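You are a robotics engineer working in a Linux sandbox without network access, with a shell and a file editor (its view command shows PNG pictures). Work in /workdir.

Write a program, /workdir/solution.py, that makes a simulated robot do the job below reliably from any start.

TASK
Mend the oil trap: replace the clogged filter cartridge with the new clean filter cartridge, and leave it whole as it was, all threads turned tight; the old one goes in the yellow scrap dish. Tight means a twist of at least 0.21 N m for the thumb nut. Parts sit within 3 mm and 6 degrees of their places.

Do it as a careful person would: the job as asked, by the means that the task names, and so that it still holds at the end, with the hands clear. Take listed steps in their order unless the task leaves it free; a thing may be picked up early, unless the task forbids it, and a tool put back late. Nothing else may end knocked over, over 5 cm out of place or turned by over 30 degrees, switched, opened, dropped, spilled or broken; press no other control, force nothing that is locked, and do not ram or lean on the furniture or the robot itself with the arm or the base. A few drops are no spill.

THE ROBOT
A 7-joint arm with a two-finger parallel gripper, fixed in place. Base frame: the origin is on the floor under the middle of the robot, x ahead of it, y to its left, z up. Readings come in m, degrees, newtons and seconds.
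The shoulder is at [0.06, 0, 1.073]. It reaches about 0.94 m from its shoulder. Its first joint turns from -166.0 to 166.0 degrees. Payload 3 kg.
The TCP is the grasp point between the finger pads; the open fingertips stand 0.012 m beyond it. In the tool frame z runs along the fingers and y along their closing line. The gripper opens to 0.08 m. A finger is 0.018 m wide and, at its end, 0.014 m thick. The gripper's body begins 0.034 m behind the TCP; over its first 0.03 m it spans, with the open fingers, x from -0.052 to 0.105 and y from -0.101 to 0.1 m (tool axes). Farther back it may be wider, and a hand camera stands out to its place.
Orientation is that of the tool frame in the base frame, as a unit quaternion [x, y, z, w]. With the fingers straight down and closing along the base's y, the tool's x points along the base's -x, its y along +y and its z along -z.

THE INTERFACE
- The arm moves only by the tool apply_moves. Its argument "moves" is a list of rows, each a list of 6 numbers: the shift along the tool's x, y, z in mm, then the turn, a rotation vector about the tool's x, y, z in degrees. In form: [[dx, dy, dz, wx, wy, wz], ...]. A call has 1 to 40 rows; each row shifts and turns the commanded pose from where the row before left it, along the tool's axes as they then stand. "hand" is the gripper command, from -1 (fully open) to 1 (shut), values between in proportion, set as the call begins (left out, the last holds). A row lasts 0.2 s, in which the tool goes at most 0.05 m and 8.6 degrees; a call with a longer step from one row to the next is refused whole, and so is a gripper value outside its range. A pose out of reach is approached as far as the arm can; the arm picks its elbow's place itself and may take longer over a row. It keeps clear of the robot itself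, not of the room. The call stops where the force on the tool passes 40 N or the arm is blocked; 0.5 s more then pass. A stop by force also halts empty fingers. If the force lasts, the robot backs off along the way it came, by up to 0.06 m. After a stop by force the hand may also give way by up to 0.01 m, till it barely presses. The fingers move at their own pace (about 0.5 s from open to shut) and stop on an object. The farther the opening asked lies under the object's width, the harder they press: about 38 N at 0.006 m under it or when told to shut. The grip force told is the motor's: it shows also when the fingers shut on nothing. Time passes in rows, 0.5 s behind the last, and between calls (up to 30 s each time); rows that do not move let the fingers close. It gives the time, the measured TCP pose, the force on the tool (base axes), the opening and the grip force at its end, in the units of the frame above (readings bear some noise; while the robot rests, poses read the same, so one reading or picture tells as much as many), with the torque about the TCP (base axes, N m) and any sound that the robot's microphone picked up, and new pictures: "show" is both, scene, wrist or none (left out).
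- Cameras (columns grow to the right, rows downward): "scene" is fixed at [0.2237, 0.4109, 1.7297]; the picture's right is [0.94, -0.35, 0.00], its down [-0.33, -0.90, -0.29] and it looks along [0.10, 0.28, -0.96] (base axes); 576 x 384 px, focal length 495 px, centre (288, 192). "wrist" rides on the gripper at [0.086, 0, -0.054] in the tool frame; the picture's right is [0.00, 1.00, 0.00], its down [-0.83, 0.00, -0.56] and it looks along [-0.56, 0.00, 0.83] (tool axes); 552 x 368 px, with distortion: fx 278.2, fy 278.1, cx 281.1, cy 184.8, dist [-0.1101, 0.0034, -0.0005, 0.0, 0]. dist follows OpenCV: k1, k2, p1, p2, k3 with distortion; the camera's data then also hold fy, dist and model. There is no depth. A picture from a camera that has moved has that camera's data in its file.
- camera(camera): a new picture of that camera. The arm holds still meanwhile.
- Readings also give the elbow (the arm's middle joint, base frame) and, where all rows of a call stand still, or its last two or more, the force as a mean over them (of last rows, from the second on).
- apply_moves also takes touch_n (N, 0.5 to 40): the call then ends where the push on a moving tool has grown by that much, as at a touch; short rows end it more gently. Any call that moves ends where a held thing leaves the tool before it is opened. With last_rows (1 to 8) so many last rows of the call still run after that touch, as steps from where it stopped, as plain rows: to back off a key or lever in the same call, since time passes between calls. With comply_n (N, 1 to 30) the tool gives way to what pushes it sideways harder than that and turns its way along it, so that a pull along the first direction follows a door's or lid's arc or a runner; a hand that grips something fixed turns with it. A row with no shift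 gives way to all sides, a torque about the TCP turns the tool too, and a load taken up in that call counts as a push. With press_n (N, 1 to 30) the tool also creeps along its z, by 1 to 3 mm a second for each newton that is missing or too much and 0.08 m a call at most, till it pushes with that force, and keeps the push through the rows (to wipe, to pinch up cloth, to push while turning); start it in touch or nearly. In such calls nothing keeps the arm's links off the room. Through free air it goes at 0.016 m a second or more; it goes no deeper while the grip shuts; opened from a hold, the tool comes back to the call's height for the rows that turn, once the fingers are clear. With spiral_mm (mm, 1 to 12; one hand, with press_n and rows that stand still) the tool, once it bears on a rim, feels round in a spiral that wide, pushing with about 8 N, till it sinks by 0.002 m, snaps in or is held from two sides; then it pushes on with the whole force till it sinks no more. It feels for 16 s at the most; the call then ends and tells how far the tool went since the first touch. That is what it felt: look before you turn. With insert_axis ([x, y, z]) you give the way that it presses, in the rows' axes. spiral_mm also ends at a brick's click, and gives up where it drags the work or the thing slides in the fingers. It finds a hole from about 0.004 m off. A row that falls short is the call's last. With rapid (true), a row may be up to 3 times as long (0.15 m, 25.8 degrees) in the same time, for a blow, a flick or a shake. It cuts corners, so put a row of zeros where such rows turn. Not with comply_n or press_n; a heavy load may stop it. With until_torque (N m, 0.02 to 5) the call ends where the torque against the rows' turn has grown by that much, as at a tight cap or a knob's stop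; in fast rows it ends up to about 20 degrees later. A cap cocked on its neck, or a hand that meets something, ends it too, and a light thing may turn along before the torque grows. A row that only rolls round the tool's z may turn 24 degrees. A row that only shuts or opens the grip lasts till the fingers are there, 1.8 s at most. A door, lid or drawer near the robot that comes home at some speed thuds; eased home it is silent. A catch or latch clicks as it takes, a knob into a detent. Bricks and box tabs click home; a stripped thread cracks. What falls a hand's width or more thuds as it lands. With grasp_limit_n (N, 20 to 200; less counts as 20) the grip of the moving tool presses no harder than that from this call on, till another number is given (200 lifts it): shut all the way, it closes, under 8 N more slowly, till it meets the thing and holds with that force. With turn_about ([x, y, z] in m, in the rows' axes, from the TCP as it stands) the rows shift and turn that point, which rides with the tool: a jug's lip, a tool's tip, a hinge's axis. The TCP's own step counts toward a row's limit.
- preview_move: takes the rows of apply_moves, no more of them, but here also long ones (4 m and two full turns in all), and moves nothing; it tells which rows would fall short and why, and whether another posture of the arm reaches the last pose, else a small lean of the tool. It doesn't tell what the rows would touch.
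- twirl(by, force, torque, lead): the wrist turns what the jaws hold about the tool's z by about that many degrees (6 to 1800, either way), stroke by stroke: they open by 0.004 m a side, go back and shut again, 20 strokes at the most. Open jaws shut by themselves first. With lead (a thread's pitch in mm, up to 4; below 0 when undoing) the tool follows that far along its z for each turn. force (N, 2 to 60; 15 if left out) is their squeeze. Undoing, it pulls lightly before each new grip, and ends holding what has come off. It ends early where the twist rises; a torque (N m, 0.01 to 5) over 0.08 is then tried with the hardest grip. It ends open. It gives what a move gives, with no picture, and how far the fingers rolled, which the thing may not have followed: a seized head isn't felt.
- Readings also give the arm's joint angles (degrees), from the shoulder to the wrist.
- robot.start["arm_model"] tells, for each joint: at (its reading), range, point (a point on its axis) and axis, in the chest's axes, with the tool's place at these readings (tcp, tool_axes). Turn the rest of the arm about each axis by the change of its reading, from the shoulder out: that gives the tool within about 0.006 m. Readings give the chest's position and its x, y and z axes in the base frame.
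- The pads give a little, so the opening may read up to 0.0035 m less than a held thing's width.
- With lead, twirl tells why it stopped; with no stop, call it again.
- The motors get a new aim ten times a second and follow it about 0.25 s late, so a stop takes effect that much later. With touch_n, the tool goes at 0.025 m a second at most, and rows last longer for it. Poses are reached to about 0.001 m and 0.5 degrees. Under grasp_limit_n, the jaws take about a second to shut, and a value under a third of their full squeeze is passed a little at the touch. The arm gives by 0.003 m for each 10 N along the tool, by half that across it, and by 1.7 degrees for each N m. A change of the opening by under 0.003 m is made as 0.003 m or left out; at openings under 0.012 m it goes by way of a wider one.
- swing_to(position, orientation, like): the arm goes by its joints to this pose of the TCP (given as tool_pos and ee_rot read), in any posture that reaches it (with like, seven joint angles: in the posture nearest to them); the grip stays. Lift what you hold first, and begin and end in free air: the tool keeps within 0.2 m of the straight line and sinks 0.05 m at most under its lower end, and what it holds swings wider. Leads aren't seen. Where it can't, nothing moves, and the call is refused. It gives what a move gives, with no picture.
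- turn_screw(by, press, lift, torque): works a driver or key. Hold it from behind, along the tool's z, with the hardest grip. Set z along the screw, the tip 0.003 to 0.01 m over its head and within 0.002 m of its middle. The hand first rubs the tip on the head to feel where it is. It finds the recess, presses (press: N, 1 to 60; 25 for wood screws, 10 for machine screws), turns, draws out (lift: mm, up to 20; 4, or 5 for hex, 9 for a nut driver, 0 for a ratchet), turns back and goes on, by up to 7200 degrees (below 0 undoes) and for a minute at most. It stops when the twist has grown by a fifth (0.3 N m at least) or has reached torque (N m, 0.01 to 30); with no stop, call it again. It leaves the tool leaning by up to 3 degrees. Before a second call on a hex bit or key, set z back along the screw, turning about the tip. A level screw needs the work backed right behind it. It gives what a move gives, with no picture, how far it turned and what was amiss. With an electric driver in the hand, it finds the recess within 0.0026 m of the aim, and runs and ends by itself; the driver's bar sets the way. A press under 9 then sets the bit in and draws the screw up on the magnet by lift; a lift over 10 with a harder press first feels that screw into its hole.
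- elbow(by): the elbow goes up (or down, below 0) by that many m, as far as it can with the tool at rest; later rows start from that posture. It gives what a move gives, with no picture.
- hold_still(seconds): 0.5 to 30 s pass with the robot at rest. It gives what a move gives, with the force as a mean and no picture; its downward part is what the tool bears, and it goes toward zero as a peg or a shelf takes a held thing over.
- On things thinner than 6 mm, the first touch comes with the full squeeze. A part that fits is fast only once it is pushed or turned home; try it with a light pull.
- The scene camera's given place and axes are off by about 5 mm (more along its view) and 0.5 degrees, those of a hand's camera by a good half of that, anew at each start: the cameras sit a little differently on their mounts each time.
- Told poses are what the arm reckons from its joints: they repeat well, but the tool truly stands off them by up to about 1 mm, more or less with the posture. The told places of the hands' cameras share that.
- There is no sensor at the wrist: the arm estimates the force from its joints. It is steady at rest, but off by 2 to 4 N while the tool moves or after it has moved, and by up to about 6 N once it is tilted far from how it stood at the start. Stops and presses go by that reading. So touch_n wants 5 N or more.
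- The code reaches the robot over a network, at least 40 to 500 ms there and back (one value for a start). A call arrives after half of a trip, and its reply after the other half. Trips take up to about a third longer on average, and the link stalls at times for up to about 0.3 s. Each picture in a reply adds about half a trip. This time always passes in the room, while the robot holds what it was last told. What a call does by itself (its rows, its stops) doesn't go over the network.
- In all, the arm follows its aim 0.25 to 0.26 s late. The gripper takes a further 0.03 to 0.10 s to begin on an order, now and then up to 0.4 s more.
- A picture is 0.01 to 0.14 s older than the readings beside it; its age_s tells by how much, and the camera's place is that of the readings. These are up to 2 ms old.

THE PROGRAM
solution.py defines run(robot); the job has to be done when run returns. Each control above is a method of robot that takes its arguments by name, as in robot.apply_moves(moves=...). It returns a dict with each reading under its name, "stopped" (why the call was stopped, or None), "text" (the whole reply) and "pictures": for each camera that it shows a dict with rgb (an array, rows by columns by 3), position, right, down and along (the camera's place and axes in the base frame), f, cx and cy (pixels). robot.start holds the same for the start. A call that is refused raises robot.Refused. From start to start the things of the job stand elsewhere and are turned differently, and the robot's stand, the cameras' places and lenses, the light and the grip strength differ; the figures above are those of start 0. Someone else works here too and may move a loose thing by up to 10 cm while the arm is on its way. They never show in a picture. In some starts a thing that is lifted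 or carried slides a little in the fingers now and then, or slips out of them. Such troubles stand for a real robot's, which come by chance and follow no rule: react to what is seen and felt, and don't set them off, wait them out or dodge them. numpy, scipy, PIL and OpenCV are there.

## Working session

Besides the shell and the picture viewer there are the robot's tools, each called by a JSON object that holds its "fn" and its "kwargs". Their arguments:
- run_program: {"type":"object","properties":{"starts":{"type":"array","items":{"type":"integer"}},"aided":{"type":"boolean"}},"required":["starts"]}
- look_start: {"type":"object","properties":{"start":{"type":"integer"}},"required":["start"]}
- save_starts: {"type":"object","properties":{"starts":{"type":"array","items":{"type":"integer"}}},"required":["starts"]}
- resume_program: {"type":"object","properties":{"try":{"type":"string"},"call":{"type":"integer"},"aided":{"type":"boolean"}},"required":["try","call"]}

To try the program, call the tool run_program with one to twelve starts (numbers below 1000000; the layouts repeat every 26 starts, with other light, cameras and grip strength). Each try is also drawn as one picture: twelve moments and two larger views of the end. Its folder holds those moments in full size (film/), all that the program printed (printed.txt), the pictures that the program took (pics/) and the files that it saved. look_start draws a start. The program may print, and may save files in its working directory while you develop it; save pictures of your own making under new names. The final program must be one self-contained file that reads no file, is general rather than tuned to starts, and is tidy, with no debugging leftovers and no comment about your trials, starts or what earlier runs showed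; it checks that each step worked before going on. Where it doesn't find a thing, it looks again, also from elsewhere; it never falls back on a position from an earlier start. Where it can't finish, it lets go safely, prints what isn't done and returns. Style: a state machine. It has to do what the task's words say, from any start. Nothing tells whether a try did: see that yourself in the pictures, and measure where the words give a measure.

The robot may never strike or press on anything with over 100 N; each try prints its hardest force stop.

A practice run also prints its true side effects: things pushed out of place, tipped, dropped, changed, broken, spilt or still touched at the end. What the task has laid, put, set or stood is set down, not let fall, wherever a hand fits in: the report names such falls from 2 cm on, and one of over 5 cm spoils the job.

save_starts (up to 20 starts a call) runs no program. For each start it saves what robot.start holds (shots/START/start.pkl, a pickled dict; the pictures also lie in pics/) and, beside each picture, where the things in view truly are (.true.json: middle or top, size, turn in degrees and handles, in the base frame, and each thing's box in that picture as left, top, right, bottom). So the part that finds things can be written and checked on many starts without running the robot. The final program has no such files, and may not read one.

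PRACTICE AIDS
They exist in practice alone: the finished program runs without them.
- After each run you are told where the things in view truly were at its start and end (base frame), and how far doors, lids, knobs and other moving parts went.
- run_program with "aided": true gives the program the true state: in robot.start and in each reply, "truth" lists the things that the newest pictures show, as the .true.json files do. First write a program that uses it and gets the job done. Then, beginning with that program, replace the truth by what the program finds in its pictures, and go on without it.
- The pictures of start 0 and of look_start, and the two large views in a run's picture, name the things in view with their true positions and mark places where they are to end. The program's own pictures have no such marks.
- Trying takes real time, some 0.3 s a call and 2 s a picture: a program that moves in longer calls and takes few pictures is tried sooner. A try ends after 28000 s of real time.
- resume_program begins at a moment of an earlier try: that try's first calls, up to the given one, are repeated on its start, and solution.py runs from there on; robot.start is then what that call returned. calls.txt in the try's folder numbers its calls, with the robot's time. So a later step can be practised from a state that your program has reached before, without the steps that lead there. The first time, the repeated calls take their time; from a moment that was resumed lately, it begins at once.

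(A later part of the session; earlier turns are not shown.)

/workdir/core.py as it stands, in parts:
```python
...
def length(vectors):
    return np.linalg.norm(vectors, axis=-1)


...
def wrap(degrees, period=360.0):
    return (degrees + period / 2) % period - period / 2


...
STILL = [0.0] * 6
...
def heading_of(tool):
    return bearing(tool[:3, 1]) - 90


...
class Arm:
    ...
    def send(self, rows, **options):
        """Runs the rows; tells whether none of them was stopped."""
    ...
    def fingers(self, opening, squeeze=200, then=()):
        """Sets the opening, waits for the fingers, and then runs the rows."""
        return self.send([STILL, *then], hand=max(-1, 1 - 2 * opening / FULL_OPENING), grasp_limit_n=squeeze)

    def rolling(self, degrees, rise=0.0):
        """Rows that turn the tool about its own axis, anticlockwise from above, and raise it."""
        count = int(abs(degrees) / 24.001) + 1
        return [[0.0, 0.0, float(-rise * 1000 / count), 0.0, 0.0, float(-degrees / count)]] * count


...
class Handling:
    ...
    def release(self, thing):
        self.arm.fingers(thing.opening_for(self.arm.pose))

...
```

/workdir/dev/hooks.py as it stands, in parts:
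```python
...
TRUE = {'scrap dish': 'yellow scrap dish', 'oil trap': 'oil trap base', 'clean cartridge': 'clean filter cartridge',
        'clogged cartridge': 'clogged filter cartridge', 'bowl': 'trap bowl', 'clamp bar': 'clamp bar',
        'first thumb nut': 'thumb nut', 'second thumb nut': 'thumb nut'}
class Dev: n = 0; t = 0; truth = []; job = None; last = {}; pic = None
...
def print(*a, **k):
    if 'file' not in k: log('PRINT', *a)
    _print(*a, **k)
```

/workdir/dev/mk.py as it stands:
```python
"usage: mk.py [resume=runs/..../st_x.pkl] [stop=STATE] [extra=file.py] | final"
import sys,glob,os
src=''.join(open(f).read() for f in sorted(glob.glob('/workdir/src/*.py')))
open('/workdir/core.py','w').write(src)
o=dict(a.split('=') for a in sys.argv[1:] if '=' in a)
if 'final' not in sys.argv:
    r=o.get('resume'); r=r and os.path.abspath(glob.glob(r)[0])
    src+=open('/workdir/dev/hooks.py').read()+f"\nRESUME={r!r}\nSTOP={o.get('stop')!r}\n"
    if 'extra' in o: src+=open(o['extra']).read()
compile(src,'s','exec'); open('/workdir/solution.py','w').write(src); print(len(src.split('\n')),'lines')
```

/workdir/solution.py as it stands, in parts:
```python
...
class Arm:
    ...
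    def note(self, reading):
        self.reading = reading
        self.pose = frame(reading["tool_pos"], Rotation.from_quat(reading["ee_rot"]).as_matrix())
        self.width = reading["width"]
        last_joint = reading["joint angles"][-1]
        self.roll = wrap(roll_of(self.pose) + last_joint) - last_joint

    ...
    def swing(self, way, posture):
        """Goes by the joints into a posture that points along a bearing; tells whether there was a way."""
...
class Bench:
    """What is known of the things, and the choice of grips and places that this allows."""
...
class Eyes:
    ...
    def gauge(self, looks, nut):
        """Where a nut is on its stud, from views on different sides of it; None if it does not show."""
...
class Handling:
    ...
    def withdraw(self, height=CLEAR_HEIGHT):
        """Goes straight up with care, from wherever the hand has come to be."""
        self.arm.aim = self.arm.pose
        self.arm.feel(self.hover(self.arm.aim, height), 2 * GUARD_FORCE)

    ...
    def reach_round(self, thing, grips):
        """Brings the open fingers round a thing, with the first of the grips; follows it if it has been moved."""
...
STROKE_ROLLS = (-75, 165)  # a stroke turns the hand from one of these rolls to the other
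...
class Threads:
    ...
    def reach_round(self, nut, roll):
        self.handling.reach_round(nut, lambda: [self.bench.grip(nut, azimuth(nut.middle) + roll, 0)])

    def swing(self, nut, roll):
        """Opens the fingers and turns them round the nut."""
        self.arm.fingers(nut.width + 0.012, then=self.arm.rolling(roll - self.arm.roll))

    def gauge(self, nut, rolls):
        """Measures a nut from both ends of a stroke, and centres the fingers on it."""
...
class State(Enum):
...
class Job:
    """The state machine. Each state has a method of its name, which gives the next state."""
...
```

View /tmp/ends.png

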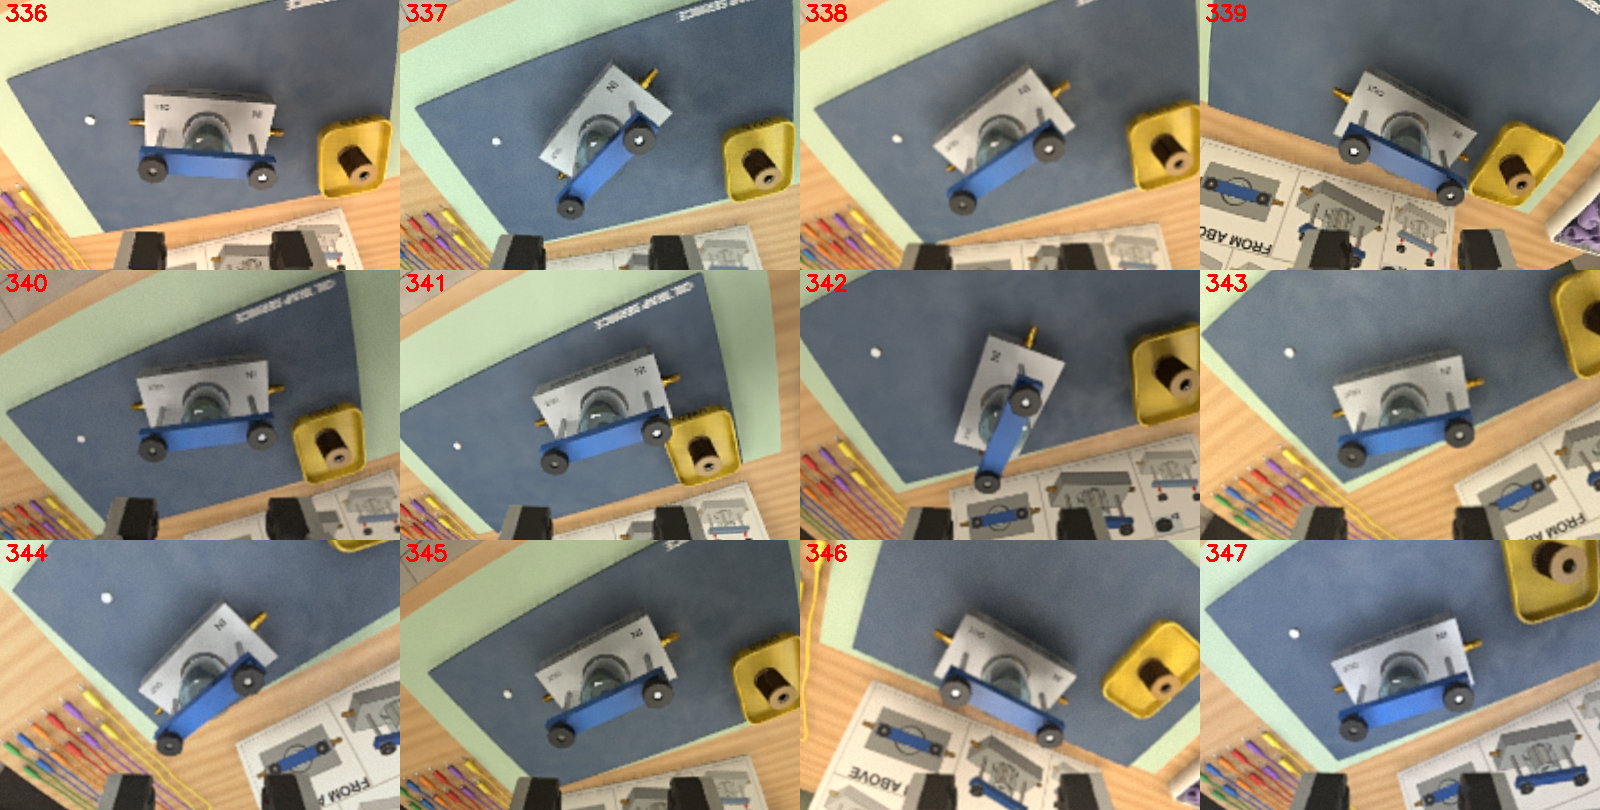

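```bash
cd /workdir && python3 - <<'E'
import glob,cv2,numpy as np
ims=[]
for n in (214,218,221,224,231,234):
    im=cv2.imread(f'runs/057_start337/pics/{n}_wrist.png')
    cv2.putText(im,str(n),(5,20),0,0.7,(0,0,255),2); ims.append(cv2.resize(im,None,fx=.8,fy=.8))
cv2.imwrite('/tmp/m.png',np.vstack([np.hstack(ims[i:i+3]) for i in (0,3)]))
ims=[]
for n in (198,201,205,211):
    im=cv2.imread(f'runs/057_start337/pics/{n}_wrist.png')
    cv2.putText(im,str(n),(5,20),0,0.7,(0,0,255),2); ims.append(cv2.resize(im,None,fx=.6,fy=.6))
a=cv2.imread('/tmp/m.png'); b=np.hstack(ims); b=cv2.resize(b,(a.shape[1],b.shape[0]))
cv2.imwrite('/tmp/m.png',np.vstack([b,a]))
E
sed -n 160,197p runs/057_start337/calls.txt | tr '\n' ';'; cat runs/057_start337/printed.txt
```

```text
160 323.9 s apply_moves;161 331.4 s apply_moves;162 332.4 s apply_moves;163 334.4 s apply_moves;164 334.6 s camera;165 336.0 s apply_moves;166 339.2 s apply_moves;167 339.4 s camera;168 340.4 s apply_moves;169 345.8 s apply_moves;170 345.9 s camera;171 350.0 s apply_moves;172 351.2 s apply_moves;173 356.6 s apply_moves;174 358.0 s apply_moves;175 358.8 s apply_moves;176 358.9 s camera;177 361.1 s apply_moves;178 363.1 s apply_moves;179 363.2 s camera;180 364.9 s apply_moves;181 370.3 s apply_moves;182 370.4 s camera;183 371.9 s apply_moves;184 376.1 s apply_moves;185 376.2 s camera;186 377.2 s apply_moves;187 381.4 s apply_moves;188 381.5 s camera;189 382.6 s apply_moves;190 385.6 s apply_moves;191 387.5 s apply_moves;192 388.5 s apply_moves;193 390.4 s apply_moves;194 390.4 s camera;195 392.3 s apply_moves;196 394.1 s apply_moves;197 394.2 s camera;Trying to fit the clean cartridge: the fingers have missed the clean cartridge.
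The oil trap is mended, and the clogged cartridge is in the scrap dish.
```

View /tmp/m.png

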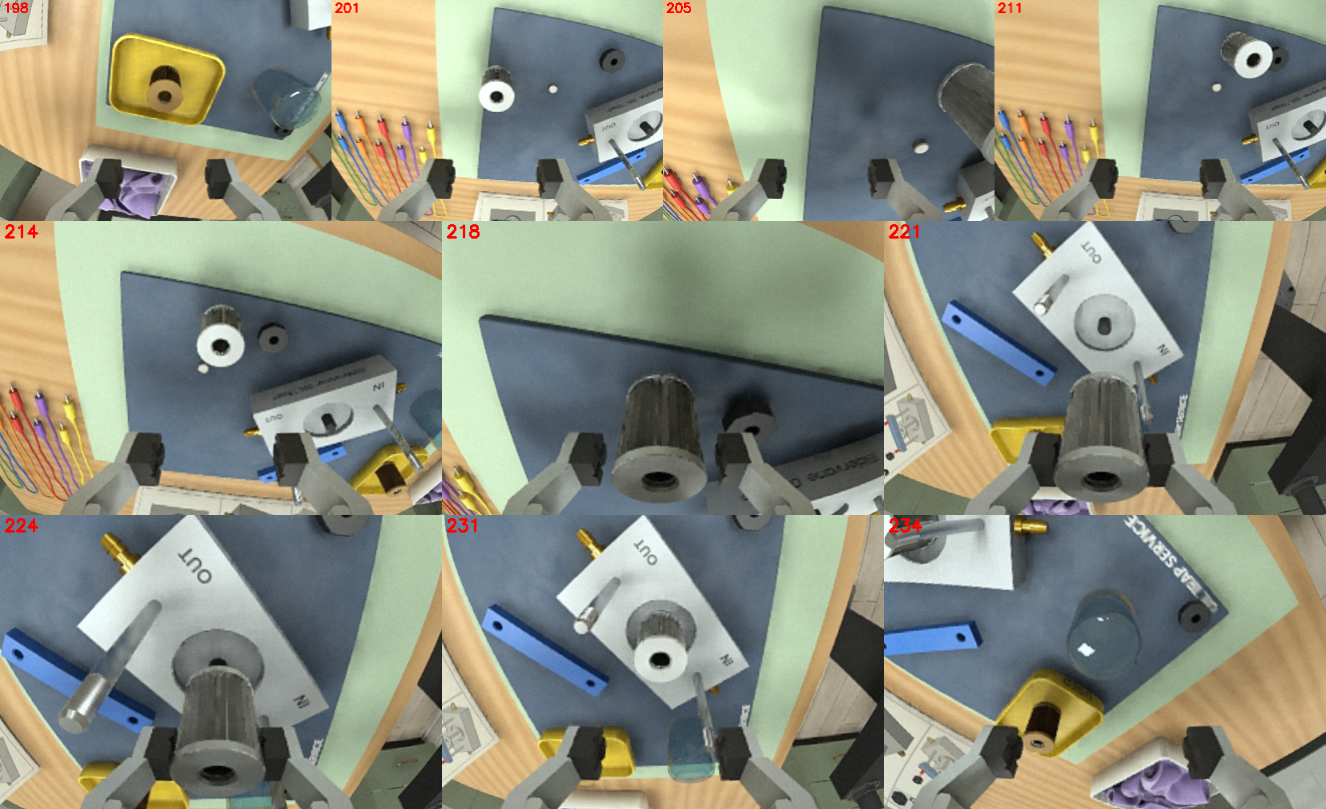

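```bash
cd /workdir && cat > dev/tight.py <<'E'

def _check(self):
    def yaws(): 
        base = [t['yaw'] for t in Dev.truth if t['name'] == 'oil trap base']
        return [(round(t['centre'][0], 3), t['yaw']) for t in Dev.truth if t['name'] == 'thumb nut'], base
    print('tilts', [(t['name'][:9], t.get('tilt')) for t in Dev.truth if t['name'] in TRUE.values()])
    for nut in self.bench.nuts[::-1]:
        self.threads.reach_round(nut, STROKE_ROLLS[0]); self.threads.gauge(nut, STROKE_ROLLS)
        before = yaws()
        r = self.robot.twirl(by=180, lead=1.25, torque=0.21, force=15); self.arm.note(r)
        print(nut.name, before, '->', yaws(), 'rose to the torque' in r['text'], [l[:170] for l in r['text'].split('\n') if 'roll' in l or 'twist' in l])
        self.handling.withdraw(); self.threads.swing(nut, np.clip(self.arm.roll, *STROKE_ROLLS))
    return State.DONE
Job.ready_cartridge = _check
_init = Bench.__init__
def _init2(self):
    _init(self); self.clean.holder, self.clean.local = self.trap, self.clean.seat
Bench.__init__ = _init2
E
python3 dev/mk.py extra=dev/tight.py
```

```text
2112 lines
```

{"fn": "resume_program", "kwargs": {"try": "057_start338", "call": 427, "aided": true}}

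```text
start 338: the program ran to its end; ended at 929 s after 42 calls; force stops 0; side effects: none; picture: runs/058_start338/film.png
truly, at the start (base frame, m): oil trap base middle [0.326, 0.672, 0.787], turned 18.0 degrees; clean filter cartridge middle [0.593, 0.614, 0.739], turned 86.0 degrees; trap bowl middle [0.326, 0.672, 0.788], turned 18.0 degrees; clamp bar middle [0.326, 0.672, 0.827], turned 18.0 degrees; thumb nut middle [0.273, 0.654, 0.84], turned 18.0 degrees; thumb nut middle [0.379, 0.689, 0.84], turned 18.0 degrees; clogged filter cartridge middle [0.326, 0.672, 0.78], turned 18.0 degrees; yellow scrap dish top [0.12, 0.785, 0.732], turned 0.0 degrees
truly, at the end (base frame, m): oil trap base middle [0.325, 0.67, 0.787], turned 18.0 degrees; clean filter cartridge middle [0.325, 0.67, 0.78], turned -11.0 degrees; trap bowl middle [0.326, 0.67, 0.788], turned 68.0 degrees; clamp bar middle [0.326, 0.67, 0.827], turned 18.0 degrees; thumb nut middle [0.272, 0.653, 0.84], turned -170.0 degrees; thumb nut middle [0.379, 0.688, 0.841], turned -33.0 degrees; clogged filter cartridge middle [0.12, 0.784, 0.757], turned 36.0 degrees; yellow scrap dish top [0.12, 0.785, 0.732], turned 0.0 degrees; parts board middle [0.31, 0.705, 0.727], turned 0.0 degrees; scrap dish middle [0.12, 0.785, 0.74], turned 0.0 degrees; oil trap leaflet middle [0.357, 1.018, 0.853], turned -13.0 degrees; yellow toner plug middle [0.634, 0.742, 0.726], turned -180.0 degrees; yellow toner plug middle [0.656, 0.802, 0.726], turned 180.0 degrees; purple toner plug middle [0.677, 0.742, 0.726], turned -180.0 degrees; purple face towel middle [-0.126, 0.8, 0.743], its own corners [[-0.204, 0.728, 0.728], [-0.047, 0.722, 0.739], [-0.055, 0.864, 0.753], [-0.182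, 0.816, 0.763]], 29% lying open; white towel dish middle [-0.125, 0.8, 0.74], turned 0.0 degrees
tilts [('oil trap ', 0), ('clean fil', 0), ('trap bowl', 0), ('clamp bar', 0), ('thumb nut', 0), ('thumb nut', 0), ('clogged f', 0), ('yellow sc', None)]
second thumb nut ([(0.272, -170.0), (0.378, -31.0)], [18.0]) -> ([(0.272, -170.0), (0.379, -33.0)], [18.0]) True ['fingers rolled: 11.0', 'stopped: the twist at the wrist rose to the torque asked for']
first thumb nut ([(0.272, -170.0), (0.379, -33.0)], [18.0]) -> ([(0.272, -170.0), (0.379, -33.0)], [18.0]) True ['fingers rolled: 22.0', 'stopped: the twist at the wrist rose to the torque asked for']
calls 42 sim 930s real 137s cpu 23s
```

{"fn": "resume_program", "kwargs": {"try": "057_start345", "call": 408, "aided": true}}

```text
start 345: the program ran to its end; ended at 981 s after 41 calls; force stops 0; side effects: none; picture: runs/059_start345/film.png
truly, at the start (base frame, m): oil trap base middle [0.365, 0.655, 0.787], turned 5.0 degrees; clean filter cartridge middle [0.527, 0.696, 0.753], turned 139.0 degrees; trap bowl middle [0.365, 0.655, 0.788], turned 5.0 degrees; clamp bar middle [0.365, 0.655, 0.827], turned 5.0 degrees; thumb nut middle [0.309, 0.65, 0.84], turned 5.0 degrees; thumb nut middle [0.42, 0.66, 0.84], turned 5.0 degrees; clogged filter cartridge middle [0.365, 0.655, 0.78], turned 5.0 degrees; yellow scrap dish top [0.16, 0.773, 0.732], turned 3.0 degrees
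truly, at the end (base frame, m): oil trap base middle [0.365, 0.655, 0.787], turned 4.0 degrees; clean filter cartridge middle [0.365, 0.655, 0.78], turned -135.0 degrees; trap bowl middle [0.366, 0.655, 0.788], turned 44.0 degrees; clamp bar middle [0.366, 0.655, 0.827], turned 5.0 degrees; thumb nut middle [0.309, 0.651, 0.84], turned 167.0 degrees; thumb nut middle [0.421, 0.66, 0.841], turned 50.0 degrees; clogged filter cartridge middle [0.163, 0.773, 0.757], turned 13.0 degrees; yellow scrap dish top [0.16, 0.773, 0.732], turned 3.0 degrees; parts board middle [0.354, 0.702, 0.727], turned 3.0 degrees; scrap dish middle [0.16, 0.773, 0.74], turned 3.0 degrees; oil trap leaflet middle [0.428, 1.005, 0.853], turned -7.0 degrees; yellow toner plug middle [0.684, 0.742, 0.726], turned -180.0 degrees; purple face towel middle [-0.076, 0.8, 0.743], its own corners [[-0.154, 0.728, 0.728], [0.003, 0.722, 0.739], [-0.005, 0.864, 0.753], [-0.132, 0.816, 0.763]], 29% lying open; white towel dish middle [-0.075, 0.8, 0.74], turned 0.0 degrees
tilts [('oil trap ', 0), ('clean fil', 0), ('trap bowl', 0), ('clamp bar', 0), ('thumb nut', 0), ('thumb nut', 0), ('clogged f', 0), ('yellow sc', None)]
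second thumb nut ([(0.31, 167.0), (0.421, 51.0)], [4.0]) -> ([(0.31, 167.0), (0.421, 50.0)], [4.0]) True ['fingers rolled: 18.0', 'stopped: the twist at the wrist rose to the torque asked for']
first thumb nut ([(0.31, 167.0), (0.421, 50.0)], [4.0]) -> ([(0.309, 167.0), (0.421, 50.0)], [4.0]) True ['fingers rolled: 0.0', 'stopped: the twist at the wrist rose to the torque asked for']
calls 41 sim 981s real 138s cpu 27s
```

```bash
cd /workdir && ls runs | tail -4 && cat > dev/tight2.py <<'E'

def _check(self):
    arm = self.arm
    def yaw(nut):
        ts = [t for t in Dev.truth if t['name'] == 'thumb nut']
        return min(ts, key=lambda t: length(nut.middle - t['centre']))['yaw']
    def creep(nut, n, step):
        out = []
        for _ in range(n):
            arm.send(arm.rolling(step / 2) * 2 + [STILL] * 4)
            out.append((round(arm.reading['moment'][2], 2), round(float(heading_of(arm.pose)), 1), yaw(nut)))
        return out
    for nut in self.bench.nuts[::-1]:
        self.threads.reach_round(nut, STROKE_ROLLS[0]); self.threads.gauge(nut, STROKE_ROLLS)
        self.threads.swing(nut, 100)
        free = creep(nut, 8, -0.5)
        arm.fingers(0)
        print(nut.name, 'free Mz', [m for m, _, _ in free], 'gripped', arm.reading['moment'][2], yaw(nut))
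        held = creep(nut, 8, -0.5)
        print('  held Mz', [m for m, _, _ in held], 'hand', [round(h - free[-1][1], 1) for _, h, _ in held], 'yaw', [y for _, _, y in held])
        self.handling.release(nut)
        print('  free again', [m for m, _, _ in creep(nut, 5, -0.5)], yaw(nut))
        self.handling.withdraw()
    return State.DONE
Job.ready_cartridge = _check
_init = Bench.__init__
def _init2(self):
    _init(self); self.clean.holder, self.clean.local = self.trap, self.clean.seat
Bench.__init__ = _init2
E
python3 dev/mk.py extra=dev/tight2.py
```

```text
057_start346
057_start347
058_start338
059_start345
2123 lines
```

{"fn": "resume_program", "kwargs": {"try": "057_start338", "call": 427, "aided": true}}

```text
start 338: the program ran to its end; ended at 981 s after 85 calls; force stops 0; side effects: none; picture: runs/060_start338/film.png
truly, at the start (base frame, m): oil trap base middle [0.326, 0.672, 0.787], turned 18.0 degrees; clean filter cartridge middle [0.593, 0.614, 0.739], turned 86.0 degrees; trap bowl middle [0.326, 0.672, 0.788], turned 18.0 degrees; clamp bar middle [0.326, 0.672, 0.827], turned 18.0 degrees; thumb nut middle [0.273, 0.654, 0.84], turned 18.0 degrees; thumb nut middle [0.379, 0.689, 0.84], turned 18.0 degrees; clogged filter cartridge middle [0.326, 0.672, 0.78], turned 18.0 degrees; yellow scrap dish top [0.12, 0.785, 0.732], turned 0.0 degrees
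truly, at the end (base frame, m): oil trap base middle [0.325, 0.671, 0.787], turned 18.0 degrees; clean filter cartridge middle [0.325, 0.671, 0.78], turned -11.0 degrees; trap bowl middle [0.326, 0.67, 0.788], turned 67.0 degrees; clamp bar middle [0.325, 0.67, 0.827], turned 18.0 degrees; thumb nut middle [0.272, 0.653, 0.84], turned -171.0 degrees; thumb nut middle [0.378, 0.688, 0.841], turned -35.0 degrees; clogged filter cartridge middle [0.12, 0.784, 0.757], turned 36.0 degrees; parts board middle [0.31, 0.705, 0.727], turned 0.0 degrees; scrap dish middle [0.12, 0.785, 0.74], turned 0.0 degrees; oil trap leaflet middle [0.357, 1.018, 0.853], turned -13.0 degrees; yellow toner plug middle [0.634, 0.742, 0.726], turned -180.0 degrees; yellow toner plug middle [0.656, 0.802, 0.726], turned 180.0 degrees; purple toner plug middle [0.677, 0.742, 0.726], turned -180.0 degrees; purple face towel middle [-0.126, 0.8, 0.743], its own corners [[-0.204, 0.728, 0.728], [-0.047, 0.722, 0.739], [-0.055, 0.864, 0.753], [-0.182, 0.816, 0.763]], 29% lying open; white towel dish middle [-0.125, 0.8, 0.74], turned 0.0 degrees
second thumb nut free Mz [0.02, 0.08, 0.08, -0.03, -0.1, -0.03, -0.12, -0.01] gripped 0.07 -31.0
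  held Mz [0.23, 0.33, 0.38, 0.3, 0.11, 0.17, 0.33, 0.15] hand [0.0, -0.6, -1.3, -1.4, -2.0, -2.7, -3.2, -3.8] yaw [-31.0, -32.0, -33.0, -33.0, -33.0, -34.0, -35.0, -35.0]
  free again [-0.03, -0.13, 0.0, 0.06, 0.07] -35.0
first thumb nut free Mz [-0.08, -0.11, -0.18, -0.12, -0.06, -0.03, -0.03, -0.07] gripped -0.19 -170.0
  held Mz [0.24, 0.31, 0.37, 0.26, 0.37, 0.28, 0.42, 0.61] hand [-0.1, -0.5, -0.8, -1.3, -1.9, -2.4, -2.7, -3.2] yaw [-170.0, -170.0, -170.0, -170.0, -171.0, -171.0, -171.0, -171.0]
  free again [-0.05, -0.09, -0.11, -0.03, 0.03] -171.0
calls 85 sim 981s real 188s cpu 24s
```

```bash
cd /workdir && for s in $(seq 336 347); do echo -n "$s:$(grep -c twirl runs/057_start$s/calls.txt) "; done; echo; cat dev/twirls.py; python3 dev/twirls.py 054 2>&1 | tail -45 | cut -c1-200
```

```text
336:3 337:3 338:4 339:3 340:4 341:3 342:3 343:3 344:3 345:3 346:3 347:5 
import sys,glob,os,pickle,re,numpy as np
def raw(d):
    f=open(d+'/raw.pk','rb')
    while True:
        try: yield pickle.load(f)
        except EOFError: return
for d in sorted(glob.glob('/workdir/runs/*')):
    if not os.path.exists(d+'/raw.pk') or os.path.basename(d)[:3]<sys.argv[1]: continue
    last=None; out=[]
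    for n,name,kw,o in raw(d):
        if name=='twirl':
            g=lambda o:[t for t in o.get('truth',[]) if t['name']=='oil trap base']
            dy=g(o)[0]['yaw']-g(last)[0]['yaw'] if g(o) and g(last) else 0
            nut=lambda o:min([t for t in o.get('truth',[]) if t['name']=='thumb nut'] or [dict(yaw=0,centre=[0,0,0])],key=lambda t:np.linalg.norm(np.array(t['centre'])-last['tool_pos']))
            dn=(nut(o)['yaw']-nut(last)['yaw']-dy+180)%360-180
            out.append('%s%.2f r%s n%d t%d d%.0f'%('+' if 'rose to the torque' in o['text'] else '-',kw['torque'],re.search(r'rolled: ([-\d]+)',o['text']).group(1),dn,dy,1e3*np.linalg.norm(np.array(o['tool_pos'])-last['tool_pos'])))
        if 'tool_pos' in o: last=o
    if out: print(os.path.basename(d)[:3]+'/'+os.path.basename(d)[9:],' | '.join(out))
054/324 +0.30 r94 n-83 t0 d0 | +0.30 r93 n-69 t0 d1 | +0.27 r22 n0 t0 d0
054/325 +0.30 r70 n-59 t0 d1 | +0.30 r48 n-43 t0 d1 | +0.27 r2 n0 t0 d1
054/326 -0.30 r180 n-63 t-1 d1 | +0.30 r70 n-1 t0 d1 | +0.30 r47 n-59 t0 d1 | +0.27 r1 n0 t0 d1
054/327 +0.30 r148 n-164 t0 d1 | +0.30 r94 n-71 t0 d0 | +0.27 r76 n0 t0 d1
054/328 +0.30 r87 n-103 t0 d1 | -0.30 r180 n-94 t0 d1 | +0.30 r11 n-4 t0 d0 | +0.27 r1 n0 t0 d0
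054/329 +0.30 r148 n-133 t0 d1 | -0.30 r180 n-88 t-1 d1 | -0.30 r180 n-3 t0 d1 | +0.30 r1 n-2 t0 d1 | +0.27 r1 n1 t-1 d1
054/330 +0.30 r149 n-162 t0 d1 | +0.30 r101 n-77 t0 d1 | +0.27 r43 n0 t0 d1
054/332 +0.30 r125 n-112 t0 d1 | +0.30 r64 n-35 t0 d0 | +0.27 r0 n0 t0 d0
054/333 +0.30 r111 n-126 t0 d1 | +0.30 r64 n-55 t0 d1 | +0.27 r23 n0 t0 d0
054/334 +0.30 r139 n-97 t0 d1 | +0.30 r55 n-30 t0 d1 | +0.27 r36 n0 t0 d1
054/335 +0.30 r101 n-93 t0 d1 | -0.30 r180 n-21 t0 d1 | +0.30 r11 n-4 t0 d1 | +0.27 r1 n0 t0 d1
055/331 -0.30 r180 n-163 t0 d2 | +0.30 r11 n-19 t0 d1 | +0.30 r47 n-53 t0 d0 | -0.27 r180 n0 t-1 d1 | +0.24 r21 n0 t0 d0
058/338 +0.21 r11 n-2 t0 d1 | +0.21 r22 n0 t0 d0
059/345 +0.21 r18 n-1 t0 d0 | +0.21 r0 n0 t0 d1
```

```bash
cd /workdir && cat > dev/tight3.py <<'E'

_inspect = Job.inspect
def _check(self):
    _inspect(self)
    arm = self.arm
    def yaw(nut):
        ts = [t for t in Dev.truth if t['name'] == 'thumb nut']
        return min(ts, key=lambda t: length(nut.middle - t['centre']))['yaw']
    def creep(nut, n, step):
        out = []
        for _ in range(n):
            arm.send(arm.rolling(step / 2) * 2 + [STILL] * 3)
            out.append((arm.reading['moment'][2], float(heading_of(arm.pose)), yaw(nut), float(heading_of(arm.aim))))
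        return np.array(out)
    data = {}
    for nut in self.bench.nuts[::-1]:
        self.threads.reach_round(nut, STROKE_ROLLS[0]); self.threads.gauge(nut, STROKE_ROLLS)
        self.threads.swing(nut, 100)
        free = creep(nut, 10, -0.3)
        arm.fingers(0); y0 = yaw(nut); g = arm.reading['grip_force']
        held = creep(nut, 14, -0.3)
        self.handling.release(nut)
        again = creep(nut, 6, -0.3)
        data[nut.name] = free, held, again, y0, g
        base = np.r_[free[2:, 0], again[:, 0]].mean()
        print(f'{nut.name[:6]}: twist {held[3:, 0].mean() - base:.2f} nut turned {wrap(held[-1, 2] - y0):.0f} grip {g}', end='; ')
        self.handling.withdraw()
    pickle.dump(data, open('twist.pkl', 'wb'))
    return State.DONE
Job.inspect = _check
E
python3 dev/mk.py extra=dev/tight3.py
```

```text
2124 lines
```

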